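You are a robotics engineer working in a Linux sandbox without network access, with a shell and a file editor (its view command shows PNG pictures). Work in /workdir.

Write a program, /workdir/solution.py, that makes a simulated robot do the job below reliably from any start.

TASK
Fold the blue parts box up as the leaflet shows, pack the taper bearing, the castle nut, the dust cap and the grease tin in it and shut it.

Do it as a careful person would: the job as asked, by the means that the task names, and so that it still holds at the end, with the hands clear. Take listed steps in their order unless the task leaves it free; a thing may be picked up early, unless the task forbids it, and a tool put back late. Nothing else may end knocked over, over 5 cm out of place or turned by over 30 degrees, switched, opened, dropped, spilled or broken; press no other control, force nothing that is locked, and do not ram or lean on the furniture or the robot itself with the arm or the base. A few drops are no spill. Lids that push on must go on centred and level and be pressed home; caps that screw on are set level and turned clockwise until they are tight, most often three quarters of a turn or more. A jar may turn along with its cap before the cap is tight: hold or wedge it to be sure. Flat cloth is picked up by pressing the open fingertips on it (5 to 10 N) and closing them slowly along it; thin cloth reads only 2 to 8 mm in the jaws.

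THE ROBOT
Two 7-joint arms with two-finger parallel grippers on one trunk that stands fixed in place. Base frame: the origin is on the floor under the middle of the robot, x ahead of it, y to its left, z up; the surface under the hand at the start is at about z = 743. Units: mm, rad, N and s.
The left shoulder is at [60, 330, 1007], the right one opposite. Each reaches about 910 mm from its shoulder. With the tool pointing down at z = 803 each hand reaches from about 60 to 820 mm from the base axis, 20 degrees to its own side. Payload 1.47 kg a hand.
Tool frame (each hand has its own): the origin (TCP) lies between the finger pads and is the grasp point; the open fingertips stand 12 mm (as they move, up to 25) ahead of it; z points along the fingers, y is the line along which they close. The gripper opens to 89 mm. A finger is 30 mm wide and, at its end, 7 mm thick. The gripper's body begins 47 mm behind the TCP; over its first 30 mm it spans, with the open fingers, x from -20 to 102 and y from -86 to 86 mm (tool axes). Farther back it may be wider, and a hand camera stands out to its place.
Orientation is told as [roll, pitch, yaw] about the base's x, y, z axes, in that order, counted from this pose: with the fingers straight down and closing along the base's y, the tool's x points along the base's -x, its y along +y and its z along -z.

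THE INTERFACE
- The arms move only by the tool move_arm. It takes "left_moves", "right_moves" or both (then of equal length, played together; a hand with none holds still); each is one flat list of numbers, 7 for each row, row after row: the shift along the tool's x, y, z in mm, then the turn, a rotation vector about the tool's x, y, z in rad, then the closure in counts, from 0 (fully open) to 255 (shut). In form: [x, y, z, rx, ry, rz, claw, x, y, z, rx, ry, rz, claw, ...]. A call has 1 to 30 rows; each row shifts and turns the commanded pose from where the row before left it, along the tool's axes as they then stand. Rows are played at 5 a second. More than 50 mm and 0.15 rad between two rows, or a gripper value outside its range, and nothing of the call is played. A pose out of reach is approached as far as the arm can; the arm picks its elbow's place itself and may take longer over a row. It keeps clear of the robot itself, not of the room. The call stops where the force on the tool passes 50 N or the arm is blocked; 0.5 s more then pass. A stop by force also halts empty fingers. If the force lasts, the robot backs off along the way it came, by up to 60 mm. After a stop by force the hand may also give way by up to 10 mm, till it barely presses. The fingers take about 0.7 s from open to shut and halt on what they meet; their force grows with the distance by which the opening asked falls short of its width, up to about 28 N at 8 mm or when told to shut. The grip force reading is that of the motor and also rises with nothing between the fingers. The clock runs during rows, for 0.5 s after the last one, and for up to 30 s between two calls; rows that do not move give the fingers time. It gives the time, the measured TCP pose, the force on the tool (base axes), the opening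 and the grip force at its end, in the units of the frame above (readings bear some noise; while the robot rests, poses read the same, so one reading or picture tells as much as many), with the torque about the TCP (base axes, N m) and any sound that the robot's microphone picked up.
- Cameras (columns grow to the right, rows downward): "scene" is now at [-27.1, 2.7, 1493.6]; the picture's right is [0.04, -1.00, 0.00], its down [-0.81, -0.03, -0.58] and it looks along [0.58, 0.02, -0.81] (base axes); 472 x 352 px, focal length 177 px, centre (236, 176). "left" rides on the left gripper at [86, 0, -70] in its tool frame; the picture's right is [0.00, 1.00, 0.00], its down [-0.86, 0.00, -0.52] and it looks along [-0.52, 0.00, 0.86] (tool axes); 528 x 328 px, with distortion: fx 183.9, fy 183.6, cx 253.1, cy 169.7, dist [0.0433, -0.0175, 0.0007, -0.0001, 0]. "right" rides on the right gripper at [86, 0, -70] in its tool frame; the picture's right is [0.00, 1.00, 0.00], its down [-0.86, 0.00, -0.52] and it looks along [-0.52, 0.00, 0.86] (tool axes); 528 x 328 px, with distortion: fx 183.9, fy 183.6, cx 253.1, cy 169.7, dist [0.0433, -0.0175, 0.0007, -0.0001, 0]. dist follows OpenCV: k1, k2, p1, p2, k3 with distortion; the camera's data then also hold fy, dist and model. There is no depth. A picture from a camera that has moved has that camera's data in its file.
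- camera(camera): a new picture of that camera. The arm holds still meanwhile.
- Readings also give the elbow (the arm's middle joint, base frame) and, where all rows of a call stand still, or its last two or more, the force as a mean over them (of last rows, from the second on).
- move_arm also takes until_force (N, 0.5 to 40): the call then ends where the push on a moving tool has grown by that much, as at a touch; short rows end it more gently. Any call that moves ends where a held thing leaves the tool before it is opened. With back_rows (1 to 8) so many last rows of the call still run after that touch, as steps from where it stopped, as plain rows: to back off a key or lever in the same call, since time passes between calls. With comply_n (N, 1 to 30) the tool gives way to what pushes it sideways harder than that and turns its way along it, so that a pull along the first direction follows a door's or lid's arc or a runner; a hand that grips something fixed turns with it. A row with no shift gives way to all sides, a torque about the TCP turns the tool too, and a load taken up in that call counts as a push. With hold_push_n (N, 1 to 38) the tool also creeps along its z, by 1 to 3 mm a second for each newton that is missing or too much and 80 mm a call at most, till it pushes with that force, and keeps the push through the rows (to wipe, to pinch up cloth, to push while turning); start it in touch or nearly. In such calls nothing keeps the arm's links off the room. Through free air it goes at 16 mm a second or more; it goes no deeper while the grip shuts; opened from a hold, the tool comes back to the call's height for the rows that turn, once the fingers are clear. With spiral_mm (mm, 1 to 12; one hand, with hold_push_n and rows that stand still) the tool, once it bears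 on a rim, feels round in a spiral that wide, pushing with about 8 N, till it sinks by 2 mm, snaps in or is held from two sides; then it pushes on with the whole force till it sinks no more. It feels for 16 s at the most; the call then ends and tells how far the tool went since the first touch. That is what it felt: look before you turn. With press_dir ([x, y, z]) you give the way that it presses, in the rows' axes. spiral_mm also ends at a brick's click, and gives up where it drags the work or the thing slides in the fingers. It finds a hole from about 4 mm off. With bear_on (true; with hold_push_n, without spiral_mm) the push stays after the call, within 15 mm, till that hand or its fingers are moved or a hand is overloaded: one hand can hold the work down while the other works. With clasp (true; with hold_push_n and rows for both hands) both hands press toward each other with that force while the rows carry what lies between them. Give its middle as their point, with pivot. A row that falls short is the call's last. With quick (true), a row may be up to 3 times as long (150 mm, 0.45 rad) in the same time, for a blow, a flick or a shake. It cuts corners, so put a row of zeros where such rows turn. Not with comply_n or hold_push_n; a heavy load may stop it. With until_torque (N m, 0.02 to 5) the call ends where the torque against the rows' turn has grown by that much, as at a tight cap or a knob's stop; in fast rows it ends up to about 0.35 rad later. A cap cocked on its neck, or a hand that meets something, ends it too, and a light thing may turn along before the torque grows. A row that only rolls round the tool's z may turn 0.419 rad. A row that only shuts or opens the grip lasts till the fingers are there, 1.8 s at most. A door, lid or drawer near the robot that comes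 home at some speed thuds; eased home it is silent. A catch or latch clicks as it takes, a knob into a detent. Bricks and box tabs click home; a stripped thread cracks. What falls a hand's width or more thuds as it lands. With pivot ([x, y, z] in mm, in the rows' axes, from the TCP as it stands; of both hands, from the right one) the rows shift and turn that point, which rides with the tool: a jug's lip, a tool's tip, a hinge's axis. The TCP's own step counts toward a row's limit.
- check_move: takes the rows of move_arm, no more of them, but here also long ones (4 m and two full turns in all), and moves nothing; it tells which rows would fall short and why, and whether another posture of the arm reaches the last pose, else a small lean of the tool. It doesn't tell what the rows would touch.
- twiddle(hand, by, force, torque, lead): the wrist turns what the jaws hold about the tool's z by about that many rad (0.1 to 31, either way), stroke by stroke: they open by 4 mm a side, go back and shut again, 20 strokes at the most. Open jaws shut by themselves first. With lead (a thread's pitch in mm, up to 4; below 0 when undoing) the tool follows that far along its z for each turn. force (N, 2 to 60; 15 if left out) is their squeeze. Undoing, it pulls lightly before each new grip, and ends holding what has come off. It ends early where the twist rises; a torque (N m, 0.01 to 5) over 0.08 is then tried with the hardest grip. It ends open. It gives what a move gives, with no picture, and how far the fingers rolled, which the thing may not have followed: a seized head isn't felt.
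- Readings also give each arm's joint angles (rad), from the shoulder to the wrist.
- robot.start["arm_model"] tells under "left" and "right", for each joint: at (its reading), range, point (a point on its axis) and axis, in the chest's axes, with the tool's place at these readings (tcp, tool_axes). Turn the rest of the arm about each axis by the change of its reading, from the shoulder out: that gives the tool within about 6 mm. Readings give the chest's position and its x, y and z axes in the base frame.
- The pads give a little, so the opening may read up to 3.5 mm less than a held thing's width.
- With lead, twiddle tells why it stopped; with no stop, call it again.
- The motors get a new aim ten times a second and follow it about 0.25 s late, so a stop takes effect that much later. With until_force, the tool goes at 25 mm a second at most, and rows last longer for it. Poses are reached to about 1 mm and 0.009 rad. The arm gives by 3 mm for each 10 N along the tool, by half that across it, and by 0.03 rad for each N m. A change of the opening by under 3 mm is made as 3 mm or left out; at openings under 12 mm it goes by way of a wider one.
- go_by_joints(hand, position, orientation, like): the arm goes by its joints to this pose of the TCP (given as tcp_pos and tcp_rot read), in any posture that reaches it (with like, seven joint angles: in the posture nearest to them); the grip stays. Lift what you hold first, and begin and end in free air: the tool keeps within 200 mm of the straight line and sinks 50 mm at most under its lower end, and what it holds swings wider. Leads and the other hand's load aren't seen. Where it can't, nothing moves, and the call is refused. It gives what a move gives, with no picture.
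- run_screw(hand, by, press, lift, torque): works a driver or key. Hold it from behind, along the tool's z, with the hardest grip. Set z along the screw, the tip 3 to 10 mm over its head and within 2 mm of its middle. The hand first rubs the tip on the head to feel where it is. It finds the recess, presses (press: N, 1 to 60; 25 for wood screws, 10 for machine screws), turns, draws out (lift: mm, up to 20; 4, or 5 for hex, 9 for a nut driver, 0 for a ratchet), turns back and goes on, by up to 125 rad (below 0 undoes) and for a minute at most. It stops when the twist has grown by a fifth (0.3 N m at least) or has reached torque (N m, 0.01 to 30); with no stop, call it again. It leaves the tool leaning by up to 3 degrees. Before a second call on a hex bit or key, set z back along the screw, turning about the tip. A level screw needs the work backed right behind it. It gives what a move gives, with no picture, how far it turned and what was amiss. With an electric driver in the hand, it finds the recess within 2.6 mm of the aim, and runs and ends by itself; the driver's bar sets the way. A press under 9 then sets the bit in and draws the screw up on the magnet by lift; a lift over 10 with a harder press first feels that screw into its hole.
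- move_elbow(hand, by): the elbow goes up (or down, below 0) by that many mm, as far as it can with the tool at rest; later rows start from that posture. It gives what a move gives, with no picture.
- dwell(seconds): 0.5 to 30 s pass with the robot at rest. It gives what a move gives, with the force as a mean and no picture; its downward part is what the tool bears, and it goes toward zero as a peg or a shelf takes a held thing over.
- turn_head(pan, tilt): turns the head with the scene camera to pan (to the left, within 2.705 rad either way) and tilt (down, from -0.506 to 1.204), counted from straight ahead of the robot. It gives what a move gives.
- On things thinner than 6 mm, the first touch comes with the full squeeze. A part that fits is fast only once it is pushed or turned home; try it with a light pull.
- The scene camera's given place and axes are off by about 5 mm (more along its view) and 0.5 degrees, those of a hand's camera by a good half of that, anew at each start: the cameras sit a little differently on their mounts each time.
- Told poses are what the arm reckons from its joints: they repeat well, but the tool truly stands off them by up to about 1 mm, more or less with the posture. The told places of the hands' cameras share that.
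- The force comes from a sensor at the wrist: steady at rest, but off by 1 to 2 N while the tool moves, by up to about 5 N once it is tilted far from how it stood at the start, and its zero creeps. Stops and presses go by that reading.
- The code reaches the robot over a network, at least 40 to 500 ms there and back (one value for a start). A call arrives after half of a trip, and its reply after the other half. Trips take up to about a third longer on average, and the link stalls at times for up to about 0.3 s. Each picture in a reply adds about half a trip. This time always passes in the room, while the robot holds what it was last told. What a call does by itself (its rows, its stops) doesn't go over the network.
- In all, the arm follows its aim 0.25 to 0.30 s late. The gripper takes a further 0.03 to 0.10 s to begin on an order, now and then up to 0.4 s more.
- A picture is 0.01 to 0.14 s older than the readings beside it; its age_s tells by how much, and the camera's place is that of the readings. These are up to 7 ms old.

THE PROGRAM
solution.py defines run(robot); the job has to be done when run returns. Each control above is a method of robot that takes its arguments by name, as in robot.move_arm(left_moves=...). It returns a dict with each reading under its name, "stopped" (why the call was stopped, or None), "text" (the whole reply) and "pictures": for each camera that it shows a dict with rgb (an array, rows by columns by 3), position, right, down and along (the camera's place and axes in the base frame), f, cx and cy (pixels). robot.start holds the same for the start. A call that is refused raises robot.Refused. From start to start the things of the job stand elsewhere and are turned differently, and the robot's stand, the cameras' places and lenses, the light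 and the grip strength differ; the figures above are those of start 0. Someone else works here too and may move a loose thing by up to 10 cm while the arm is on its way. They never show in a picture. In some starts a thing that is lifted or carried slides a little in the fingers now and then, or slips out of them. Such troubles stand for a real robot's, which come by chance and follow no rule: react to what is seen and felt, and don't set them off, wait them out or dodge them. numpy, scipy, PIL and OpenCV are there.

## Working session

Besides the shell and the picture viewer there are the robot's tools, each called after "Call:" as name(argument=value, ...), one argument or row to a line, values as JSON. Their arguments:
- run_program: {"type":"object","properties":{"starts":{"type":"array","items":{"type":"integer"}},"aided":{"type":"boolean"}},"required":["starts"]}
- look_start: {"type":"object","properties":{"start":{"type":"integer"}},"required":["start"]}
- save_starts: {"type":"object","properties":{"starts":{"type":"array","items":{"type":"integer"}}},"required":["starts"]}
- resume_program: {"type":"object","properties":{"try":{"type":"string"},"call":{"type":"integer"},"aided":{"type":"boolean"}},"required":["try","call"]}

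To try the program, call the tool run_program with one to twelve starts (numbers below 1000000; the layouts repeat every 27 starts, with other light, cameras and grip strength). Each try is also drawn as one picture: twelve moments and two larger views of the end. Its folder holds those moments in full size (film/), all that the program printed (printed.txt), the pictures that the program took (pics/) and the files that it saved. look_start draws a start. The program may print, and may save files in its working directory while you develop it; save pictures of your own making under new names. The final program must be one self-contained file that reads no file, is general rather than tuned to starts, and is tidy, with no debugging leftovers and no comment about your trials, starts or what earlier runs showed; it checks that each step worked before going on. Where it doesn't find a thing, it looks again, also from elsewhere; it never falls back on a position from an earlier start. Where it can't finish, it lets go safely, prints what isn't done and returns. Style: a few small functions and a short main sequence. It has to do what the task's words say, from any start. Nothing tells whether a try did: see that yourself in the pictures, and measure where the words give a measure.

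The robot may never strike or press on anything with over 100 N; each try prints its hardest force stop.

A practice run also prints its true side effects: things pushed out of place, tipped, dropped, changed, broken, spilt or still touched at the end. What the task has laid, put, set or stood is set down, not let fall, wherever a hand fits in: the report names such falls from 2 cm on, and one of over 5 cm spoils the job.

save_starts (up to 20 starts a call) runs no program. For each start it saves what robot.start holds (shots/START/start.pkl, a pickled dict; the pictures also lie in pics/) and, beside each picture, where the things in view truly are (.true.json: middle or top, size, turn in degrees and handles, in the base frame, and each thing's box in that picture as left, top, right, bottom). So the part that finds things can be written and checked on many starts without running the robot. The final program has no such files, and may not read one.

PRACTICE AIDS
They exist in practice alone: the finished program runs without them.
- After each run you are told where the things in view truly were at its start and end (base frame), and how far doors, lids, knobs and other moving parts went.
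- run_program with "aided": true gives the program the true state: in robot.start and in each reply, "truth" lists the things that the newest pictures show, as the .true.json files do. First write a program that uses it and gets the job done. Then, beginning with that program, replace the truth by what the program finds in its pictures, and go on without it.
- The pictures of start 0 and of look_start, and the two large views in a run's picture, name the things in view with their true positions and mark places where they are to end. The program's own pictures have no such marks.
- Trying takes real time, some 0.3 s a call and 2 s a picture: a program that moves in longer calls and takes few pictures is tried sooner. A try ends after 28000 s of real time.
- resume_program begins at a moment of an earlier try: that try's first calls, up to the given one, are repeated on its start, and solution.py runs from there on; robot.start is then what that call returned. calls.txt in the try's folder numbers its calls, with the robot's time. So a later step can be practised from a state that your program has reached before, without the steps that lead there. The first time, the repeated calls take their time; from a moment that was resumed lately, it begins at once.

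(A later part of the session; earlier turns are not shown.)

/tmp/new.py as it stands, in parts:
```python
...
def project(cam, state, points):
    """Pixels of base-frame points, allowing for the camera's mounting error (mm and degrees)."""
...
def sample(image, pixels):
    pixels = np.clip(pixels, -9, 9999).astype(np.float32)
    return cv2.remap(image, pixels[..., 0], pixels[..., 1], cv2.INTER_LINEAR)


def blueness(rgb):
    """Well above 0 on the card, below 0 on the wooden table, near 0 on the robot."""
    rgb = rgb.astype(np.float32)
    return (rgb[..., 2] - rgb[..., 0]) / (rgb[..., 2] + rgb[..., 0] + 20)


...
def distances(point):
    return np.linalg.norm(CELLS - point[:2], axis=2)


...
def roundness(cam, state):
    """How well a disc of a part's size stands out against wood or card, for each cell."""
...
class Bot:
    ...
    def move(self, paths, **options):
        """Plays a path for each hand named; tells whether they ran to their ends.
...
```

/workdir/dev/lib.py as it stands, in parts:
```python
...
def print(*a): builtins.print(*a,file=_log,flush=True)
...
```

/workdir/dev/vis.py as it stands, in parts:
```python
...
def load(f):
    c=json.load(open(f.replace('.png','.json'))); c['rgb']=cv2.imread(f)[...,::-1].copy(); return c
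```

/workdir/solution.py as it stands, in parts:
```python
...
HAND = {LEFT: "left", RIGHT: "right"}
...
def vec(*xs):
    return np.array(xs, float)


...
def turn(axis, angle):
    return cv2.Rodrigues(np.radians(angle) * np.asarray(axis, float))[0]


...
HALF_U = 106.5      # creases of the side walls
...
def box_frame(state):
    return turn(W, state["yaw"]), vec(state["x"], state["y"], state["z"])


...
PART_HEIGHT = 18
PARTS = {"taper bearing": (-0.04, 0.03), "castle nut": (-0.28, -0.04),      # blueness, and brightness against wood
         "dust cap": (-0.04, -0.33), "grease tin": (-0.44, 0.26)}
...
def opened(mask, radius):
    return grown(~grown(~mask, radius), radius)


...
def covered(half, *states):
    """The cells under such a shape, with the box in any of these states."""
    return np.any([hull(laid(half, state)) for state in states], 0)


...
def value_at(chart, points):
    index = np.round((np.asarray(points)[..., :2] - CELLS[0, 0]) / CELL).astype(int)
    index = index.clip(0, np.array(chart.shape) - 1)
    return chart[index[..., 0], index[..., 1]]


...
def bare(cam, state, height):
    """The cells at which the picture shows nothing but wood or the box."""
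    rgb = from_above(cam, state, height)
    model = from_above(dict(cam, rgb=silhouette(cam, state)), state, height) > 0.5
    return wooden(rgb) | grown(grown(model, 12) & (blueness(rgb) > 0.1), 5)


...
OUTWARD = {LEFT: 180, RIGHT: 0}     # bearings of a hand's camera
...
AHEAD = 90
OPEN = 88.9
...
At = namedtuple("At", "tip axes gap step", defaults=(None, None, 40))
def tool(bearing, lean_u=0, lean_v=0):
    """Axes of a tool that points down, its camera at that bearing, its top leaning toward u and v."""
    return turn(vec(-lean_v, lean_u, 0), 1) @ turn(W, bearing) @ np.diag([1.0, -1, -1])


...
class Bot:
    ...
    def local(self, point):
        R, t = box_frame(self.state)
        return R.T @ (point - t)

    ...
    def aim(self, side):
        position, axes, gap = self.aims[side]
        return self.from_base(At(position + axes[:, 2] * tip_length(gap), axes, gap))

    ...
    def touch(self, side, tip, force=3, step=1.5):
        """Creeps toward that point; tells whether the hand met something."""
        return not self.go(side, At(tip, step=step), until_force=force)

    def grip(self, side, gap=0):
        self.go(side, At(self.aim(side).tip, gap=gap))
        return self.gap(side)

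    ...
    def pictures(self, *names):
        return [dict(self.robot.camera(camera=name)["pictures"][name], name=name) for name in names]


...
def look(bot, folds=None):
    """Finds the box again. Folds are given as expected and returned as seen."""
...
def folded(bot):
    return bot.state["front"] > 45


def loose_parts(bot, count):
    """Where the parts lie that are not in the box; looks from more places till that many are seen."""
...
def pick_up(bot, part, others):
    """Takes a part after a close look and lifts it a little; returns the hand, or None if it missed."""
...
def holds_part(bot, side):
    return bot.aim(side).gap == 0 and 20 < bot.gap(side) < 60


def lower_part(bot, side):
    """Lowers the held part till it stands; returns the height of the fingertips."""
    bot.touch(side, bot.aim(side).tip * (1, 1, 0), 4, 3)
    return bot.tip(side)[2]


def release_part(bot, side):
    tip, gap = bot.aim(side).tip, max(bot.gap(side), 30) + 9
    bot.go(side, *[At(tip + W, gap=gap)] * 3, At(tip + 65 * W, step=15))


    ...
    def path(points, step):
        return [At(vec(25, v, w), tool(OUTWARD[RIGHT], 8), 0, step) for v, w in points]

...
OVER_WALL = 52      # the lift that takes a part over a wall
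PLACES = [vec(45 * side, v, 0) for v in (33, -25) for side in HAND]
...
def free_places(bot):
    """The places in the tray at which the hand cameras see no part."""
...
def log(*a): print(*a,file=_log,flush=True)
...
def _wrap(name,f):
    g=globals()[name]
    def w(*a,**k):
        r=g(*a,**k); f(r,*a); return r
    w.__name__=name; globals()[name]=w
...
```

```bash
cd /workdir; grep -v -E '^fit|survey' runs/054_start64/log.txt | cut -c1-140 | sed -n '28,175p' | grep -v -E 'rest:|pick_up:72[0-9]' | head -110; ls runs/054_start64/pics | grep png | tr '\n' ' '
```

```text
 .354 755s put_in:1221 l [-130.5  -20.6  129.5] F[-0.  0. -0.] g0.0 
 .355 760s free_places:1198 l [-70.1  -9.1 170.3] F[ 0. -0.  0.] g88.3 r [ 69.7  -9.7 169. ] F[ 0. -0. -1.] g88.7 
parts [ 539. -288.]cap1 [ 642. -292.]tin4 [477.  94.]nut3
parts [481. 100.]nut5
 .371 783s pick_up:730 l [-132.9  -10.9    5.5] F[ 0. -0.  0.] g30.0 
 .372 785s pick_up:731 l [-133.3  -10.1   32.6] F[ 0.  0. -1.] g30.0 
 .373 787s park:758 l [-246.6   -4.    32.2] F[ 1. -0. -1.] g30.0 
 .374 790s lower_part:741 l [-246.4   -3.6    4.6] F[ 0. -0. -0.] g30.0 
 .375 793s release_part:747 l [-246.6   -4.1   69.9] F[ 0.  0. -0.] g39.1 
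parts [ 539. -288.]cap1 [493. 208.]nut3 [ 642. -292.]tin4
parts [495. 209.]nut2
 .387 816s pick_up:730 l [-244.5   -3.     4.3] F[ 0.  0. -0.] g30.0 
 .388 817s pick_up:731 l [-243.1   -3.4   31.7] F[ 0.  0. -1.] g30.0 
 .389 818s put_in:1210 l [-180.7   -0.5   31.5] F[ 0.  0. -1.] g30.0 
 .390 821s lower_part:741 l [-179.8   -0.2    4.2] F[ 1. -0.  0.] g30.0 
 .391 824s put_in:1212 l [-45.7 -24.9  55.3] F[ 0.  0. -1.] g30.0 
 .394 826s put_in:1217 l [-45.  -24.8  56.1] F[ 0.  0. -1.] g30.0 
 .395 830s lower_part:741 l [-44.7 -24.    7.1] F[ 1. -0. -0.] g30.0 
 .396 833s release_part:747 l [-44.9 -25.3  72.8] F[ 1.  0. -0.] g39.1 
 .397 834s put_in:1221 l [-130.6  -20.9  130. ] F[ 1.  0. -0.] g39.1 
 .398 837s free_places:1198 l [-70.4 -10.9 169.8] F[ 0.  0. -0.] g88.7 r [ 71.  -10.8 169.4] F[ 1. -0. -1.] g88.7 
parts [ 539. -288.]cap1 [ 642. -294.]tin5
parts [ 540. -288.]cap0
 .414 858s pick_up:730 r [248.7  75.9   7.2] F[ 1. -0. -2.] g50.7 
 .415 860s pick_up:731 r [247.3  75.8  33.7] F[ 1. -0. -1.] g50.7 
 .416 862s spy:1437 r [179.7   0.   33.5] F[ 1. -0. -1.] g50.7 
 .417 865s spy:1437 r [179.6   0.4   1.7] F[ 1. -1. -0.] g50.7 
 .418 868s spy:1436 r [61.6  3.9 54.8] F[ 1. -1. -1.] g50.7 
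 .419 869s spy:1436 r [61.6  3.6 53. ] F[ 1. -1. -1.] g60.0 
 .420 871s spy:1436 r [61.5  4.2 63.9] F[ 1. -0. -1.] g0.0 
 .421 872s put_in:1221 r [130.2 -19.3 129.8] F[ 0. -0. -1.] g0.0 
 .422 876s free_places:1198 l [-70.7 -10.2 170.3] F[ 0.  0. -0.] g88.7 r [ 69.9 -10.6 169.5] F[ 1. -0. -1.] g88.7 
parts [ 642. -292.]tin4
parts [ 634. -293.]tin5
 .438 900s pick_up:730 r [247.4 169.2   6.7] F[ 1. -0. -2.] g49.6 
 .439 902s pick_up:731 r [246.8 169.3  33.8] F[ 1. -0. -2.] g49.6 
 .440 904s put_in:1210 r [179.9  -0.2  34.5] F[ 1. -0. -2.] g49.6 
 .441 907s lower_part:741 r [179.9  -0.1   6. ] F[ 1. -0. -1.] g49.6 
 .442 910s put_in:1212 r [44.9 33.1 59.4] F[ 1. -0. -2.] g49.6 
 .445 912s put_in:1217 r [44.5 32.5 59.7] F[ 0. -0. -1.] g49.6 
 .446 915s lower_part:741 r [45.3 33.3 25.8] F[ 1. -0. -2.] g49.2 
 .447 916s put_in:1217 r [45.1 27.1 34. ] F[ 0. -0. -2.] g49.2 
 .448 918s lower_part:741 r [44.1 27.4 25.9] F[ 0.  0. -1.] g49.2 
 .449 919s put_in:1217 r [45.8 38.5 33.5] F[ 1. -1. -2.] g49.2 
 .450 920s lower_part:741 r [45.6 38.3 23. ] F[ 1. -0. -1.] g49.2 
 .451 921s put_in:1217 r [45.  23.6 31.7] F[ 1. -0. -2.] g49.2 
 .452 923s lower_part:741 r [44.  23.5 25.7] F[ 1.  0. -1.] g49.2 
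 .453 924s put_in:1217 r [46.1 33.5 33.7] F[ 1. -0. -2.] g49.2 
 .454 926s lower_part:741 r [46.  33.6 24.1] F[ 1. -0. -1.] g49.2 
 .455 928s release_part:747 r [45.3 33.3 88. ] F[ 1. -0. -1.] g58.0 
 .456 929s put_in:1221 r [130.4 -21.6 129.1] F[ 1. -0. -1.] g58.0 
 .457 933s free_places:1198 l [-70.4  -8.9 169.8] F[ 0.  0. -0.] g88.7 r [ 69.9 -10.4 169.8] F[ 1.  0. -1.] g88.7 
STEP shut_lid call 461 t 933.2 cpu 12
 .469 945s pull_lid_over:1270 l [-15.3 -81.4  34.6] F[ 1. -0.  0.] g0.0 
 .470 949s pull_lid_over:1273 r [ 24.9 196.3 103.2] F[ 1. -1. -0.] g60.0 
 .471 955s pull_lid_over:1274 r [ 25.3  58.5 163.7] F[ 1.  0. -1.] g60.0 BW=82 lid=5
 .472 960s lower:1267 r [ 24.7 -32.8 117.4] F[ 1.  1. -0.] g66.9 BW=91 lid=44
 .473 963s pull_lid_over:1276 l [-170.2   30.3  110.6] F[1. 1. 0.] g88.7 LBE=90
 .474 966s lower:1267 r [ 25.4 -58.1  83.2] F[ 0.  1. -0.] g66.3 lid=68
 .477 970s tuck_in:1290 l [-15.   84.1  23.2] F[0. 1. 0.] g0.0 RFE=90
 .478 976s tuck_in:1293 r [ 24.1 -40.   57.6] F[ 2. -6.  2.] g38.0 BW=86 lid=83 LF=101
 .479 979s tuck_in:1294 r [ 24.7 -56.1  63.8] F[2. 1. 2.] g70.9 LF=91
 .480 980s tuck_in:1295 r [ 24.4 -53.3  62. ] F[ 2. -0.  3.] g70.9 
 .481 983s tuck_in:1297 l [-168.7   99.5   70.2] F[ 0.  0. -0.] g0.0 
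 .482 988s tuck_in:1298 r [ 24.2 -52.8 109.8] F[ 1. -0. -1.] g69.9 
 .488 1002s shut_lid:1319 
 .498 1011s shut_lid:1313 r [ 24.2 -62.3  68.8] F[ 0. -0. -1.] g65.9 
 .499 1016s tuck_in:1290 l [-15.2  84.2  21.6] F[1. 1. 0.] g0.0 
 .500 1022s tuck_in:1293 r [ 24.7 -39.2  58.5] F[ 1. -6.  2.] g38.0 LF=102
 .501 1025s tuck_in:1294 r [ 25.4 -55.5  63.8] F[2. 0. 4.] g70.5 LF=91
 .502 1026s tuck_in:1295 r [ 24.7 -52.6  62.3] F[ 1. -1.  2.] g70.5 
 .503 1029s tuck_in:1297 l [-169.7   99.3   70.8] F[ 1. -0.  0.] g0.0 
 .504 1033s tuck_in:1298 r [ 25.1 -52.2 110.5] F[ 1. -0. -1.] g69.9 
 .510 1047s shut_lid:1319 
 .520 1057s shut_lid:1313 r [ 24.7 -62.4  69.6] F[ 1. -0. -1.] g65.5 
 .521 1061s tuck_in:1290 l [-15.3  85.1  22.8] F[1. 2. 0.] g0.0 
 .522 1067s tuck_in:1293 r [ 23.8 -38.9  59. ] F[ 1. -7.  2.] g38.8 LF=103
 .523 1071s tuck_in:1294 r [ 24.6 -55.9  63.7] F[1. 0. 2.] g71.2 LF=91
 .524 1072s tuck_in:1295 r [ 24.3 -52.6  62. ] F[ 0. -1.  1.] g69.2 
 .525 1075s tuck_in:1297 l [-169.4   99.9   69.7] F[0. 0. 0.] g0.0 
 .526 1079s tuck_in:1298 r [ 24.3 -51.9 110.8] F[ 1. -0. -1.] g68.8 
 .532 1094s shut_lid:1319 
FAILED Failed('could not shut lid') ['run_step:569']
 .538 1098s draw_out:1089 l [-198.8  -20.1  248.8] F[0. 0. 0.] g88.7 
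 .539 1099s let_go:1337 l [-198.8  -20.1  249.1] F[0. 0. 0.] g88.7 
 .540 1101s draw_out:1089 r [201.5 -23.  249. ] F[ 0.  0. -1.] g88.7 
 .541 1102s let_go:1337 r [201.5 -22.9 249.1] F[ 0. -0. -1.] g88.7 
END 541 1102.2
360_right.png 365_scene.png 366_left.png 367_right.png 369_left.png 381_left.png 382_right.png 383_left.png 384_right.png 390_scene.png 391_left.png 392_right.png 394_left.png 406_left.png 407_right.png 408_left.png 409_right.png 415_scene.png 416_left.png 417_right.png 419_left.png 431_scene.png 432_left.png 433_right.png 435_left.png 443_left.png 444_right.png 450_left.png 451_right.png 452_left.png 453_right.png 459_scene.png 460_left.png 461_right.png 463_right.png 475_left.png 476_right.png 477_left.png 478_right.png 483_scene.png 484_left.png 485_right.png 487_right.png 495_left.png 496_right.png 511_left.png 512_right.png 513_left.png 514_right.png 520_left.png 521_right.png 528_left.png 529_right.png 543_left.png 544_right.png 550_left.png 551_right.png 566_left.png 567_right.png 573_left.png 574_right.png 589_left.png 590_right.png 591_scene.png 592_left.png 593_right.png 
```

```bash
cd /workdir; python3 -c "
import cv2,numpy as np
r=lambda n:cv2.imread('runs/054_start64/pics/'+n+'.png')[90:328,130:400]
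a=np.vstack([np.hstack([r('477_left'),r('478_right')]),np.hstack([r('513_left'),r('514_right')])])
cv2.imwrite('dev/m.png',cv2.resize(a,None,fx=2,fy=2,interpolation=cv2.INTER_CUBIC))"; python3 - <<'EOF'
import json,glob
seen={}
for j in sorted(glob.glob('/workdir/shots/*/pics/*.true.json')):
    x=json.load(open(j)); x=x if isinstance(x,list) else x.get('things',x)
    for t in x:
        if 'box' not in t['name']: seen.setdefault(t['name'],set()).add(tuple(round(v) for v in t.get('size',())))
for k,v in seen.items(): print(k,sorted(v)[:6])
EOF
```

```text
taper bearing [(52, 52, 16)]
castle nut [(33, 35, 18)]
dust cap [(51, 51, 18)]
grease tin [(50, 50, 18)]
leaflet [(420, 193, 265)]
```

View /workdir/dev/m.png

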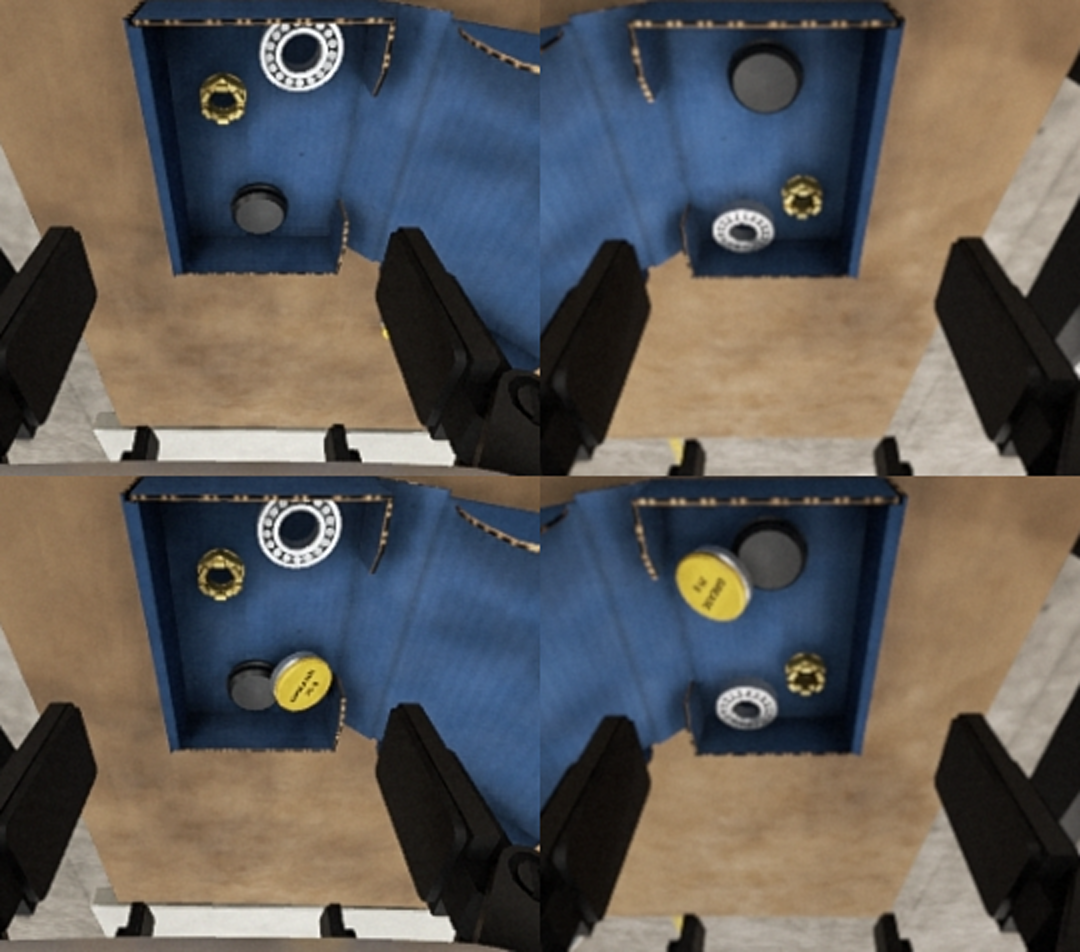

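```bash
cd /workdir; dev/P <<'EOF'
@@ f
SPARE_PLACE = 4 * V     # for the last part, if one that slipped lies across two places
==>
SPARE_PLACE = 4 * V     # for the last part, if one that slipped lies across two places
LANE = [(195, -500), (195, 500)]    # the box, and the room that the hands need beside it
@@ f
    beside = 180 * np.sign(u) * U
...
    held = holds_part(bot, side)
==>
    beside, inside = 180 * side * U, vec(85 * side, 0.3 * place[1], 0)
    bot.go(side, At(vec(u, 0, w), step=25), At(beside + w * W, ahead, step=25))
    hang = lower_part(bot, side) if holds_part(bot, side) else w
    bot.go(side, *[At(point + (hang + OVER_WALL) * W, step=20) for point in (beside, beside, inside, place)])
    held = holds_part(bot, side)
@@ f
def pack(bot):
...
            before, places = places, free_places(bot)
==>
def take_from_wall(bot, side):
    """Lifts a part that has fallen against a side wall, tipping it so that it will lie flat; tells if it did."""
    bot.go(side, At(vec(25 * side, 0, 150), tool(OUTWARD[side]), OPEN))
    look(bot)
    (R, t), wall = box_frame(bot.state), side * HALF_U * U
    things = opened(~bare(*bot.pictures(HAND[side]), bot.state, PART_HEIGHT), 5)
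    strip = np.mgrid[-15:16:3, -54:55:3, 0:1].T.reshape(-1, 3)
    seen = strip[value_at(things, (wall + strip) @ R.T + t)]
    if len(seen) < 10:
        return False
    u, v, _ = seen.mean(0)
    off = np.sign(u)
    tip, bearing = wall + vec(18 * off, v, 13), AHEAD + 90 * off
    bot.go(side, At(tip + 120 * W, tool(AHEAD), 68), At(tip + 50 * W, tool(bearing, 30 * off)))
    bot.touch(side, tip, 5, 4)
    bot.grip(side)
    if not holds_part(bot, side):
        release_part(bot, side)
    bot.go(side, At(tip + vec(5 * off, 0, 55), step=9), At(vec(180 * side, v, 68), tool(bearing)),
           At(vec(180 * side, v, 45)))
    return holds_part(bot, side)


def pack(bot):
    """Packs the parts in turn. One that lies close to the box, or needs a leaning hand, is parked first."""
    places, loose = PLACES, len(PARTS)
    for _ in range(14):
        part, *others = loose_parts(bot, loose)
        side = pick_up(bot, part, others)
        if side and (side * bot.tip(side)[0] < 215 or bot.aim(side).axes[2, 2] > -0.98):
            park(bot, side, others, covered(LANE, bot.state))
        elif side:
            held = put_in(bot, side, max(places, key=lambda place: side * place[0], default=SPARE_PLACE))
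            if not held and take_from_wall(bot, side):
                park(bot, side, others, covered(LANE, bot.state))
            before, places = places, free_places(bot)
@@ e
def park(bot, side, part, others, taken):
    """Sets the part just lifted down on the nearest free place that is easy to reach."""
==>
def park(bot, side, others, taken):
    """Sets the part just lifted down on the nearest free place that is easy to reach."""
    R, t = box_frame(bot.state)
    part = R @ (bot.aim(side).tip * (1, 1, 0)) + t
@@ e
            park(bot, side, part, others, taken)
==>
            park(bot, side, others, taken)
EOF
cat > dev/inject.py <<'EOF'

# ---- fault injection (dev only)
_pi=put_in; _drops=[82,101,112,None,113,100,None,103,None,110,92,None]
def put_in(bot,side,place):
    d=_drops.pop(0) if _drops else None
    if d is None: return _pi(bot,side,place)
    go=bot.go
    def spy(s,*path,**k):
        if len(path)==4 and path[0].step==20:
            h=path[0].tip[2]; bot.go=go; p=vec(d*s,path[2].tip[1]*.8,h); log('DROP',d)
            go(s,path[0],path[1],At(p,step=20)); go(s,*[At(p,gap=85)]*3); return go(s,At(p+20*W),At(p+30*W,gap=0))
        return go(s,*path,**k)
    bot.go=spy; r=_pi(bot,side,place); del bot.go; return r
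def _where(r,bot,*a): log('WHERE',r,*[f"{n[-3:]}{bot.local(np.array(_T[n]['centre'])).round()}" for n in PARTS if n in _T])
_wrap('take_from_wall',_where); _wrap('free_places',lambda r,bot:_where(len(r),bot))
EOF
dev/B pack shut_lid 051_start64; cat dev/inject.py >> solution.py
```

```text
resume 051_start64 311
1451 lines
```

Call:
resume_program(
  try="051_start64",
  call=311,
  aided=true,
)

```text
start 64: the program ran to its end; ended at 1181 s after 284 calls; force stops 0; side effects: kit bearing was dropped, not set down; taper bearing was let fall 5 cm into its place; grease tin was let fall 4 cm into its place; picture: runs/055_start64/film.png
truly, at the start (base frame, mm): blue parts box middle [457.0, -6.0, 740.0], turned -82.0 degrees; taper bearing middle [395.0, 199.0, 747.0], turned 149.0 degrees; blue parts box inside top [459.0, -6.0, 742.0], turned -82.0 degrees; castle nut middle [522.0, 265.0, 748.0], turned -80.0 degrees; dust cap middle [546.0, -264.0, 748.0], turned 8.0 degrees; grease tin middle [637.0, -224.0, 748.0], turned 71.0 degrees; blue parts box right front ear middle [381.0, -147.0, 740.0], turned to -0.0 degrees (shut 90.0, open 0.0); blue parts box right side middle [476.0, -133.0, 740.0], turned to 0.0 degrees (shut 90.0, open 0.0); blue parts box left side middle [438.0, 121.0, 740.0], turned to 0.0 degrees (shut 90.0, open 0.0); blue parts box left front ear middle [344.0, 107.0, 740.0], turned to -0.0 degrees (shut 90.0, open 0.0); blue parts box left back ear middle [530.0, 134.0, 740.0], turned to 0.0 degrees (shut 90.0, open 0.0); blue parts box right back ear middle [567.0, -119.0, 740.0], turned to 0.0 degrees (shut 90.0, open 0.0); blue parts box front wall middle [365.0, -20.0, 740.0], turned to -0.0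 degrees (shut 90.0, open 0.0); blue parts box wall top middle [340.0, -23.0, 740.0], turned to -0.0 degrees (shut 90.0, open 0.0); blue parts box inner wall middle [316.0, -27.0, 740.0], turned to 0.0 degrees (shut 90.0, open 0.0); blue parts box left lid wing middle [622.0, 138.0, 740.0], turned to 0.0 degrees (shut 90.0, open 0.0)
truly, at the end (base frame, mm): blue parts box middle [463.0, -30.0, 740.0], turned -93.0 degrees; blue parts box left lid wing middle [472.0, 70.0, 781.0], turned to 96.0 degrees (shut 90.0, open 0.0); blue parts box right lid wing middle [461.0, -131.0, 781.0], turned to 94.5 degrees (shut 90.0, open 0.0); blue parts box left side middle [469.0, 76.0, 762.0], turned to 90.3 degrees (shut 90.0, open 0.0); blue parts box right side middle [457.0, -136.0, 762.0], turned to 90.4 degrees (shut 90.0, open 0.0); blue parts box lid middle [472.0, -31.0, 796.0], turned to 83.1 degrees (shut 90.0, open 0.0); blue parts box lid flap middle [404.0, -27.0, 792.0], turned to 90.7 degrees (shut 90.0, open 0.0); blue parts box wall top middle [395.0, -26.0, 784.0], turned to 87.4 degrees (shut 90.0, open 0.0); blue parts box inner wall middle [398.0, -26.0, 763.0], turned to 91.6 degrees (shut 90.0, open 0.0); blue parts box front wall middle [391.0, -26.0, 762.0], turned to 89.3 degrees (shut 90.0, open 0.0); blue parts box back wall middle [536.0, -34.0, 762.0], turned to 85.9 degrees (shut 90.0, open 0.0)
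truly, parts that move: blue parts box right front ear turns from 90 (shut) to 0 (open) degrees: -0 at the start, -0 to 89.6 on the way, 89.5 at the end; blue parts box right side turns from 90 (shut) to 0 (open) degrees: 0 at the start, 0 to 90.4 on the way, 90.4 at the end; blue parts box left side turns from 90 (shut) to 0 (open) degrees: 0 at the start, 0 to 90.7 on the way, 90.3 at the end; blue parts box left front ear turns from 90 (shut) to 0 (open) degrees: -0 at the start, -0 to 89.5 on the way, 89.5 at the end; blue parts box left back ear turns from 90 (shut) to 0 (open) degrees: 0 at the start, 0 to 90 on the way, 89.3 at the end; blue parts box right back ear turns from 90 (shut) to 0 (open) degrees: 0 at the start, 0 to 89.3 on the way, 89.3 at the end; blue parts box front wall turns from 90 (shut) to 0 (open) degrees: -0 at the start, -0 to 89.3 on the way, 89.3 at the end; blue parts box wall top turns from 90 (shut) to 0 (open) degrees: -0 at the start, -0 to 87.4 on the way, 87.4 at the end
Stopped: could not shut lid. Not done: shut lid
```

```bash
cd /workdir; grep -E 'DROP|WHERE|take_from_wall:|lower_part|>>' runs/055_start64/log.txt | cut -c1-130 | head -70; ls runs/055_start64/pics | grep png | head -24 | tr '\n' ' '
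```

```text
DROP 82
 .331 715s take_from_wall:1230 l [-25.    0.2 150.2] F[ 0. -0. -0.] g88.7 
WHERE False ing[-79.  12.  11.] nut[-302.   23.    9.] cap[250.  72.   9.] tin[248. 170.   9.]
WHERE 3 ing[-76.  11.  11.] nut[-299.   19.    9.] cap[251.  75.   9.] tin[248. 174.   9.]
DROP 101
 .359 755s take_from_wall:1230 l [-24.9   0.8 150.4] F[ 0.  0. -0.] g88.7 
WHERE False ing[-79.  13.  11.] nut[-79.  -8.  34.] cap[249.  72.   9.] tin[248. 170.   9.]
WHERE 2 ing[-76.  11.  11.] nut[-76.  -9.  34.] cap[251.  75.   9.] tin[249. 173.   9.]
DROP 112
 .387 797s take_from_wall:1230 r [ 24.8   0.7 149.5] F[ 1. -0. -1.] g88.3 
 .391 804s take_from_wall:1241 r [124.7  20.1  63.1] F[ 0. -0. -1.] g69.2 
 .392 806s take_from_wall:1242 r [124.9  20.3  37.5] F[1. 0. 0.] g67.3 
 .393 808s take_from_wall:1243 r [124.4  19.7  37. ] F[-0.  0. -1.] g0.0 
 .395 813s take_from_wall:1246 r [179.9  19.5  44.9] F[ 1. -0. -1.] g38.8 
WHERE False ing[-75.   9.  11.] nut[-74. -11.  34.] cap[159.  28.   9.] tin[248. 177.   9.]
   >> 396 free_places right hand out of reach, approached as far as the arm can: row 23 (row 23: joint 7 at its end (1 is at the s
WHERE 2 ing[-76.  11.  11.] nut[-75.  -9.  34.] cap[158.  21.   9.] tin[253. 167.   9.]
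 .415 853s lower_part:741 r [247.4  27.7   3.4] F[ 1. -0. -1.] g50.4 
 .431 880s lower_part:741 r [180.1   0.5   3.5] F[ 1. -0. -1.] g50.7 
 .436 889s lower_part:741 r [45.9 33.4  6.4] F[ 1. -0. -1.] g50.7 
WHERE 1 ing[-76.  11.  11.] nut[-75.  -9.  34.] cap[47. 37. 12.] tin[253. 166.   9.]
DROP 113
 .463 936s take_from_wall:1230 r [ 24.8   0.6 149.8] F[ 1. -0. -1.] g88.3 
WHERE False ing[-73.   9.  11.] nut[-72. -11.  34.] cap[49. 37. 12.] tin[177.  -0.   9.]
WHERE 1 ing[-76.  11.  11.] nut[-75.  -9.  34.] cap[47. 37. 12.] tin[174.  -3.   9.]
 .486 970s lower_part:741 r [246.5  -8.9   4.9] F[ 1. -1. -1.] g50.0 
DROP 100
 .507 1008s take_from_wall:1230 r [ 25.3   0.1 149.8] F[ 1. -0. -1.] g88.7 
WHERE False ing[-74.   9.  11.] nut[-72. -11.  34.] cap[47. 40. 12.] tin[ 49. -11.  12.]
WHERE 0 ing[-76.  11.  11.] nut[-75.  -9.  34.] cap[44. 40. 12.] tin[ 46. -11.  12.]
360_right.png 365_scene.png 366_left.png 367_right.png 369_left.png 381_left.png 382_right.png 383_left.png 385_left.png 386_right.png 387_left.png 388_right.png 394_scene.png 395_left.png 396_right.png 398_left.png 410_left.png 411_right.png 412_left.png 414_left.png 415_right.png 416_left.png 417_right.png 423_scene.png 
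```

```bash
cd /workdir; grep -n -E 'camera' runs/055_start64/calls.txt | sed -n '1,3p'; ls runs/055_start64/pics | grep png | sed -n '24,36p' | tr '\n' ' '; python3 -c "
import cv2,numpy as np,glob
f=sorted(glob.glob('runs/055_start64/pics/*.png'))
r=lambda n:cv2.imread(n)[0:250,130:400]
a=np.hstack([r(f[7]),r(f[18]),r(f[29])]); print(f[29])
cv2.imwrite('dev/m.png',cv2.resize(a,None,fx=1.5,fy=1.5,interpolation=cv2.INTER_CUBIC))"
```

```text
6:6 12.5 s camera
7:7 12.7 s camera
8:8 12.9 s camera
423_scene.png 424_left.png 425_right.png 427_right.png 439_left.png 440_right.png 441_right.png 449_left.png 450_right.png 451_left.png 452_right.png 457_scene.png 458_left.png runs/055_start64/pics/441_right.png
```

View /workdir/dev/m.png

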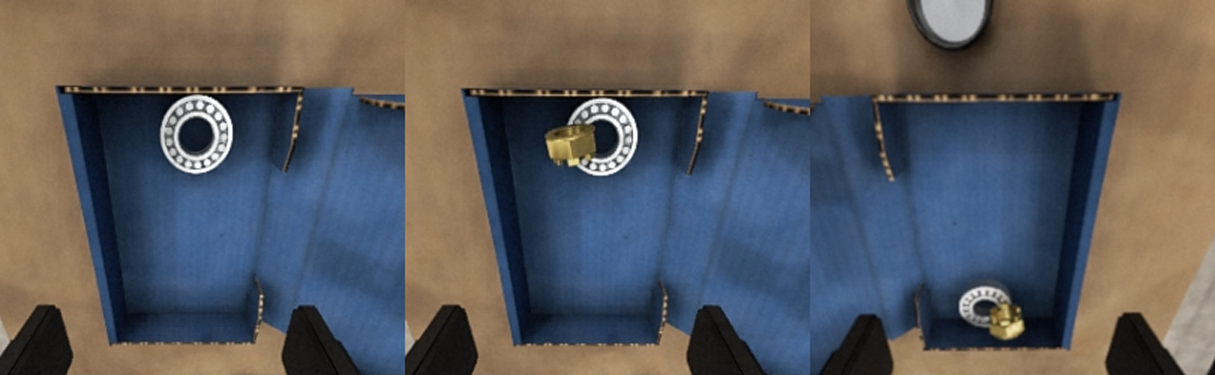

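```bash
cd /workdir; dev/P <<'EOF'
@@ f
def free_places(bot):
...
    return list(filter(is_free, PLACES))
==>
def shows_card(cam, state, points):
    R, t = box_frame(state)
    return sample(blueness(cam["rgb"]), project(cam, state, points[None] @ R.T + t))[0] > 0.15


def free_places(bot):
    """The places in the tray at which the hand cameras see no part."""
    bot.move({side: [At(vec(70 * side, -10, 170), tool(OUTWARD[side], 5 * side), OPEN)] for side in HAND})
    look(bot)
    views, spot = dict(zip(HAND, bot.pictures(*HAND.values()))), np.mgrid[-24:25:3, -12:13:3, 12:13].T.reshape(-1, 3)
    return [place for place in PLACES
            if shows_card(views[np.sign(place[0])], bot.state, place * (1.25, 1, 1) + spot).mean() > 0.87]
@@ f
def take_from_wall(bot, side):
...
           At(vec(180 * side, v, 45)))
==>
def take_from_wall(bot, side):
    """Takes out a part that has fallen where a wing must go, tipping it to lie flat; tells whether it did."""
    bot.go(side, At(vec(10 * side, 0, 150), tool(OUTWARD[side]), OPEN))
    look(bot)
    line = np.linspace((92 * side, -50, 12), (92 * side, 50, 12), 51)
    hidden = line[~shows_card(*bot.pictures(HAND[side]), bot.state, line)]
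    if len(hidden) < 6:
        return False
    tip = hidden.mean(0) - 9 * side * U
    bot.go(side, At(tip + 50 * W, tool(OUTWARD[side], -25 * side), 66))
    bot.touch(side, tip, 5, 4)
    bot.grip(side)
    if not holds_part(bot, side):
        release_part(bot, side)
    bot.go(side, At(tip + vec(-8 * side, 0, 58), step=9), At(vec(180 * side, 0, 70), tool(OUTWARD[side])),
           At(vec(180 * side, 0, 45), tool(AHEAD)))
@@ c
def find_parts(views, state, where):
==>
def find_parts(views, state, where, least=0.68):
@@ c
    while score.max() > 0.68:
==>
    while score.max() > least:
EOF
cat src/*.py > /tmp/new.py; cat > dev/t19.py <<'EOF'
import pickle,glob,json,sys
exec(open('/tmp/new.py').read())
d='/workdir/runs/053_start64'; f=open(d+'/views.pkl','rb'); S=[]
while True:
    try: S.append(pickle.load(f))
    except EOFError: break
state=defaultdict(float,S[-1][2]); proto=[c for c in S[-1][1] if c['name']=='left'][0]
print(open(d+'/pics/417_left.json').read()[:400])
for n in sorted(glob.glob(d+'/pics/*_left.png')):
    j=json.load(open(n[:-3]+'json'))
    cam=dict(proto,rgb=cv2.imread(n)[...,::-1].copy(),**{k:np.array(j[k]) for k in('position','right','down','along')})
    if cam['position'][2]>940 or int(n[-12:-9])<410: continue
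    at=vec(476,87,740)
    print(n[-12:],round(float((roundness(cam,state)*(distances(at)<30)).max()),2),[p.round() for p in find_parts([cam],state,distances(at)<30,0.5)], round(float((roundness(cam,state)*(distances(vec(500,190))<60)).max()),2))
EOF
python3 dev/t19.py
```

```text
{"position": [531.8, 86.0, 928.6], "right": [-0.0004, -1.0, -0.0031], "down": [-0.9324, -0.0008, 0.3616], "along": [-0.3616, 0.0031, -0.9324], "f": 183.9, "cx": 253.1, "cy": 169.7, "fy": 183.6, "dist": [0.0433, -0.0175, 0.0007, -0.0001, 0], "model": "radial", "age_s": 0.04}
417_left.png 0.62 [array([471.,  90., 739.])] 0.0
426_left.png 0.59 [array([472.,  90., 739.])] 0.0
435_left.png 0.61 [array([469.,  91., 739.])] 0.0
444_left.png 0.63 [array([470.,  89., 739.])] 0.0
453_left.png 0.63 [array([470.,  89., 739.])] 0.0
462_left.png 0.61 [array([469.,  90., 739.])] 0.0
471_left.png 0.61 [array([470.,  90., 739.])] 0.0
480_left.png 0.76 [array([471.,  88., 739.])] 0.0
491_left.png 0.65 [array([470.,  91., 739.])] 0.0
500_left.png 0.64 [array([470.,  91., 739.])] 0.0
509_left.png 0.63 [array([470.,  90., 739.])] 0.0
518_left.png 0.62 [array([471.,  90., 739.])] 0.0
520_left.png 0.63 [array([470.,  90., 739.])] 0.0
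```

```bash
cd /workdir; dev/P <<'EOF'
@@ e
bot.state, distances(part) < 30)
==>
bot.state, distances(part) < 30, least=0.52)
@@ e
    bot.go(side, At(tip + 32 * W, gap=76, step=20))
==>
    if folded(bot) and abs(tip[1]) < 90:
        tip[0] = side * max(side * tip[0], HALF_U + 21)     # keeps the fingers off the side wall
    bot.go(side, At(tip + (32 + 16 * folded(bot)) * W, gap=76, step=20))
EOF
sed -i 's/_drops=\[82.*/_drops=[82,None,101,113,None,112,84,None,90,None]/' dev/inject.py
dev/B pack shut_lid 051_start64; cat dev/inject.py >> solution.py
```

```text
resume 051_start64 311
1449 lines
```

Call:
resume_program(
  try="051_start64",
  call=311,
  aided=true,
)

```text
start 64: the program ran to its end; ended at 1361 s after 423 calls; force stops 0; side effects: castle nut was let fall 4 cm into its place; picture: runs/056_start64/film.png
truly, at the start (base frame, mm): blue parts box middle [457.0, -6.0, 740.0], turned -82.0 degrees; taper bearing middle [395.0, 199.0, 747.0], turned 149.0 degrees; blue parts box inside top [459.0, -6.0, 742.0], turned -82.0 degrees; castle nut middle [522.0, 265.0, 748.0], turned -80.0 degrees; dust cap middle [546.0, -264.0, 748.0], turned 8.0 degrees; grease tin middle [637.0, -224.0, 748.0], turned 71.0 degrees; blue parts box right front ear middle [381.0, -147.0, 740.0], turned to -0.0 degrees (shut 90.0, open 0.0); blue parts box right side middle [476.0, -133.0, 740.0], turned to 0.0 degrees (shut 90.0, open 0.0); blue parts box left side middle [438.0, 121.0, 740.0], turned to 0.0 degrees (shut 90.0, open 0.0); blue parts box left front ear middle [344.0, 107.0, 740.0], turned to -0.0 degrees (shut 90.0, open 0.0); blue parts box left back ear middle [530.0, 134.0, 740.0], turned to 0.0 degrees (shut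 90.0, open 0.0); blue parts box right back ear middle [567.0, -119.0, 740.0], turned to 0.0 degrees (shut 90.0, open 0.0); blue parts box front wall middle [365.0, -20.0, 740.0], turned to -0.0 degrees (shut 90.0, open 0.0); blue parts box wall top middle [340.0, -23.0, 740.0], turned to -0.0 degrees (shut 90.0, open 0.0); blue parts box inner wall middle [316.0, -27.0, 740.0], turned to 0.0 degrees (shut 90.0, open 0.0); blue parts box left lid wing middle [622.0, 138.0, 740.0], turned to 0.0 degrees (shut 90.0, open 0.0)
truly, at the end (base frame, mm): blue parts box middle [485.0, -31.0, 740.0], turned -94.0 degrees; taper bearing middle [499.0, 14.0, 750.0], turned 91.0 degrees; blue parts box inside top [487.0, -31.0, 742.0], turned -94.0 degrees; castle nut middle [477.0, 64.0, 757.0], turned 5.0 degrees; dust cap middle [515.0, -71.0, 751.0], turned -26.0 degrees; grease tin middle [456.0, -73.0, 751.0], turned -33.0 degrees
truly, parts that move: blue parts box right front ear turns from 90 (shut) to 0 (open) degrees: -0 at the start, -0 to 89.6 on the way, 89.5 at the end; blue parts box right side turns from 90 (shut) to 0 (open) degrees: 0 at the start, 0 to 90.4 on the way, 90.3 at the end; blue parts box left side turns from 90 (shut) to 0 (open) degrees: 0 at the start, 0 to 90.7 on the way, 90.3 at the end; blue parts box left front ear turns from 90 (shut) to 0 (open) degrees: -0 at the start, -0 to 89.6 on the way, 89.5 at the end; blue parts box left back ear turns from 90 (shut) to 0 (open) degrees: 0 at the start, 0 to 86.8 on the way, 86.3 at the end; blue parts box right back ear turns from 90 (shut) to 0 (open) degrees: 0 at the start, 0 to 86.5 on the way, 86.4 at the end; blue parts box front wall turns from 90 (shut) to 0 (open) degrees: -0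 at the start, -0 to 89.3 on the way, 89.3 at the end; blue parts box wall top turns from 90 (shut) to 0 (open) degrees: -0 at the start, -0 to 87.4 on the way, 87.4 at the end
Stopped: did not find all the parts. Not done: pack, shut lid
```

```bash
cd /workdir; grep -E 'DROP|WHERE|take_from_wall:|lower_part|>>' runs/056_start64/log.txt | cut -c1-130 | head -70
```

```text
DROP 82
 .331 716s take_from_wall:1232 l [-10.6   0.2 150. ] F[ 0.  0. -0.] g88.7 
 .335 718s take_from_wall:1239 l [-83.   10.8  62.5] F[0. 0. 0.] g65.9 LFE=90
 .336 722s take_from_wall:1240 l [-83.7  10.   11.7] F[0. 0. 0.] g65.9 
 .337 723s take_from_wall:1241 l [-83.   10.5  13.5] F[ 0.  0. -2.] g50.7 
 .338 728s take_from_wall:1244 l [-180.3    0.5   46.4] F[-0. -0. -1.] g50.7 
WHERE True ing[-179.   -5.   49.] nut[-299.   18.    9.] cap[251.  75.   9.] tin[248. 173.   9.]
 .340 734s lower_part:743 l [-248.4  -60.4   11.7] F[ 0. -0. -2.] g50.0 
WHERE 4 ing[-246.  -65.    8.] nut[-299.   18.    9.] cap[252.  76.   9.] tin[248. 174.   9.]
 .361 770s lower_part:743 l [-180.1    0.5    5.2] F[ 0.  0. -0.] g51.7 
 .366 780s lower_part:743 l [-44.6  33.    8. ] F[ 0.  0. -0.] g51.7 
WHERE 3 ing[-44.  34.  11.] nut[-298.   18.    9.] cap[252.  76.   9.] tin[249. 174.   9.]
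DROP 101
 .393 828s take_from_wall:1232 l [ -9.4   0.7 149.2] F[ 0. -0.  0.] g88.7 
 .397 830s take_from_wall:1239 l [-83.2  -2.9  61.9] F[ 1. -0. -0.] g65.9 
 .398 833s take_from_wall:1240 l [-82.3  -2.7  25.4] F[ 1. -0.  1.] g65.9 
 .399 835s take_from_wall:1241 l [-79.4  -1.4  30. ] F[4. 1. 7.] g0.0 
 .401 843s take_from_wall:1244 l [-182.1    0.2   44.5] F[0. 0. 0.] g38.8 
WHERE False ing[-47.  13.  11.] nut[-95. -14.  18.] cap[251.  75.   9.] tin[248. 173.   9.]
WHERE 3 ing[-45.  12.  11.] nut[-93. -15.  18.] cap[253.  76.   9.] tin[250. 174.   9.]
DROP 113
 .440 904s take_from_wall:1232 r [ 10.3   0.8 149.3] F[ 1. -0. -1.] g88.7 
WHERE False ing[-44.  11.  11.] nut[-92. -16.  18.] cap[205.   3.   9.] tin[249. 175.   9.]
WHERE 3 ing[-45.  12.  11.] nut[-93. -14.  18.] cap[204.   2.   9.] tin[249. 174.   9.]
 .477 957s lower_part:743 r [247.3   3.5   4.9] F[ 1. -0. -1.] g50.7 
 .507 1006s lower_part:743 r [179.9   0.6   3.9] F[ 1. -0. -1.] g50.7 
 .512 1016s lower_part:743 r [44.2 32.5  6.8] F[ 1. -0. -1.] g50.7 
WHERE 2 ing[-45.  12.  11.] nut[-93. -14.  18.] cap[45. 34. 12.] tin[250. 174.   9.]
DROP 112
 .553 1084s take_from_wall:1232 r [ 10.3   0.  149.5] F[ 1. -0. -1.] g88.3 
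WHERE False ing[-44.  12.  11.] nut[-92. -14.  18.] cap[44. 34. 12.] tin[174.  -2.   9.]
WHERE 2 ing[-45.  12.  11.] nut[-93. -13.  18.] cap[44. 34. 12.] tin[173.  -2.   9.]
 .590 1137s lower_part:743 r [246.1  -6.4   5.9] F[ 1. -0. -1.] g49.6 
DROP 84
 .625 1199s take_from_wall:1232 r [ 10.1   0.5 149.6] F[ 1. -0. -1.] g88.7 
 .629 1201s take_from_wall:1239 r [82.6 -8.  62.1] F[ 1. -0. -1.] g65.5 
 .630 1205s take_from_wall:1240 r [83.5 -7.5 11.8] F[ 1.  0. -0.] g65.5 
 .631 1206s take_from_wall:1241 r [82.2 -8.2 13.7] F[ 1. -0. -1.] g50.4 
 .632 1211s take_from_wall:1244 r [180.3  -0.   46.4] F[ 1. -0. -1.] g50.4 
WHERE True ing[-44.  12.  11.] nut[-92. -14.  18.] cap[39. 34. 12.] tin[181.   7.  62.]
 .634 1216s lower_part:743 r [246.1   6.2   3.3] F[ 0. -0.  1.] g50.4 
WHERE 2 ing[-45.  12.  11.] nut[-93. -13.  18.] cap[39. 35. 12.] tin[246.   6.   9.]
 .694 1309s lower_part:743 r [180.4   0.4   4.6] F[ 1. -0. -1.] g49.6 
 .699 1318s lower_part:743 r [ 45.1 -25.4   7.4] F[ 1. -0. -0.] g49.6 
WHERE 1 ing[-45.  12.  11.] nut[-93. -14.  18.] cap[39. 35. 12.] tin[ 45. -24.  12.]
```

```bash
cd /workdir; dev/P <<'EOF'
@@ f
    """Takes out a part that has fallen where a wing must go, tipping it to lie flat; tells whether it did."""
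==>
    """Lifts a part out that has fallen where a wing of the lid must go; tells whether it did."""
@@ f
    tip = hidden.mean(0) - 9 * side * U
...
           At(vec(180 * side, 0, 45), tool(AHEAD)))
==>
    tip = vec(87 * side, hidden[:, 1].mean(), 8)
    bot.go(side, At(tip + 50 * W, gap=66))
    bot.touch(side, tip, 5, 4)
    bot.grip(side)
    if not holds_part(bot, side):
        release_part(bot, side)
    bot.go(side, At(tip + 55 * W, step=9), At(vec(180 * side, 0, 63)), At(vec(180 * side, 0, 32), tool(AHEAD)))
EOF
sed -i 's/_drops=\[82.*/_drops=[None,101,113,None,None,84,None]/' dev/inject.py
dev/B pack shut_lid 051_start64; cat dev/inject.py >> solution.py
```

```text
resume 051_start64 311
1448 lines
```

Call:
resume_program(
  try="051_start64",
  call=311,
  aided=true,
)

```text
start 64: the program ran to its end; ended at 1140 s after 253 calls; force stops 0; side effects: none; picture: runs/057_start64/film.png
truly, at the start (base frame, mm): blue parts box middle [457.0, -6.0, 740.0], turned -82.0 degrees; taper bearing middle [395.0, 199.0, 747.0], turned 149.0 degrees; blue parts box inside top [459.0, -6.0, 742.0], turned -82.0 degrees; castle nut middle [522.0, 265.0, 748.0], turned -80.0 degrees; dust cap middle [546.0, -264.0, 748.0], turned 8.0 degrees; grease tin middle [637.0, -224.0, 748.0], turned 71.0 degrees; blue parts box right front ear middle [381.0, -147.0, 740.0], turned to -0.0 degrees (shut 90.0, open 0.0); blue parts box right side middle [476.0, -133.0, 740.0], turned to 0.0 degrees (shut 90.0, open 0.0); blue parts box left side middle [438.0, 121.0, 740.0], turned to 0.0 degrees (shut 90.0, open 0.0); blue parts box left front ear middle [344.0, 107.0, 740.0], turned to -0.0 degrees (shut 90.0, open 0.0); blue parts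 box left back ear middle [530.0, 134.0, 740.0], turned to 0.0 degrees (shut 90.0, open 0.0); blue parts box right back ear middle [567.0, -119.0, 740.0], turned to 0.0 degrees (shut 90.0, open 0.0); blue parts box front wall middle [365.0, -20.0, 740.0], turned to -0.0 degrees (shut 90.0, open 0.0); blue parts box wall top middle [340.0, -23.0, 740.0], turned to -0.0 degrees (shut 90.0, open 0.0); blue parts box inner wall middle [316.0, -27.0, 740.0], turned to 0.0 degrees (shut 90.0, open 0.0); blue parts box left lid wing middle [622.0, 138.0, 740.0], turned to 0.0 degrees (shut 90.0, open 0.0)
truly, at the end (base frame, mm): blue parts box inside top [480.0, -36.0, 742.0], turned -94.0 degrees; blue parts box right side middle [470.0, -142.0, 762.0], turned to 90.3 degrees (shut 90.0, open 0.0); blue parts box right lid wing middle [475.0, -136.0, 765.0], turned to 94.0 degrees (shut 90.0, open 0.0); blue parts box left side middle [486.0, 70.0, 762.0], turned to 90.6 degrees (shut 90.0, open 0.0); blue parts box wall top middle [410.0, -30.0, 784.0], turned to 87.4 degrees (shut 90.0, open 0.0); blue parts box lid middle [485.0, -36.0, 781.0], turned to 94.8 degrees (shut 90.0, open 0.0); blue parts box inner wall middle [414.0, -31.0, 763.0], turned to 91.6 degrees (shut 90.0, open 0.0); blue parts box front wall middle [406.0, -30.0, 762.0], turned to 89.3 degrees (shut 90.0, open 0.0); blue parts box back wall middle [551.0, -41.0, 762.0], turned to 87.2 degrees (shut 90.0, open 0.0); leaflet middle [861.0, 302.0, 872.0], turned -106.0 degrees
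truly, parts that move: blue parts box right front ear turns from 90 (shut) to 0 (open) degrees: -0 at the start, -0 to 89.5 on the way, 89.5 at the end; blue parts box right side turns from 90 (shut) to 0 (open) degrees: 0 at the start, 0 to 90.4 on the way, 90.3 at the end; blue parts box left side turns from 90 (shut) to 0 (open) degrees: 0 at the start, 0 to 90.7 on the way, 90.6 at the end; blue parts box left front ear turns from 90 (shut) to 0 (open) degrees: -0 at the start, -0 to 89.6 on the way, 89.6 at the end; blue parts box left back ear turns from 90 (shut) to 0 (open) degrees: 0 at the start, 0 to 90 on the way, 89.4 at the end; blue parts box right back ear turns from 90 (shut) to 0 (open) degrees: 0 at the start, 0 to 89.4 on the way, 89.4 at the end; blue parts box front wall turns from 90 (shut) to 0 (open) degrees: -0 at the start, -0 to 89.4 on the way, 89.3 at the end; blue parts box wall top turns from 90 (shut) to 0 (open) degrees: -0 at the start, -0 to 87.4 on the way, 87.4 at the end
The box is folded, packed and shut.
```

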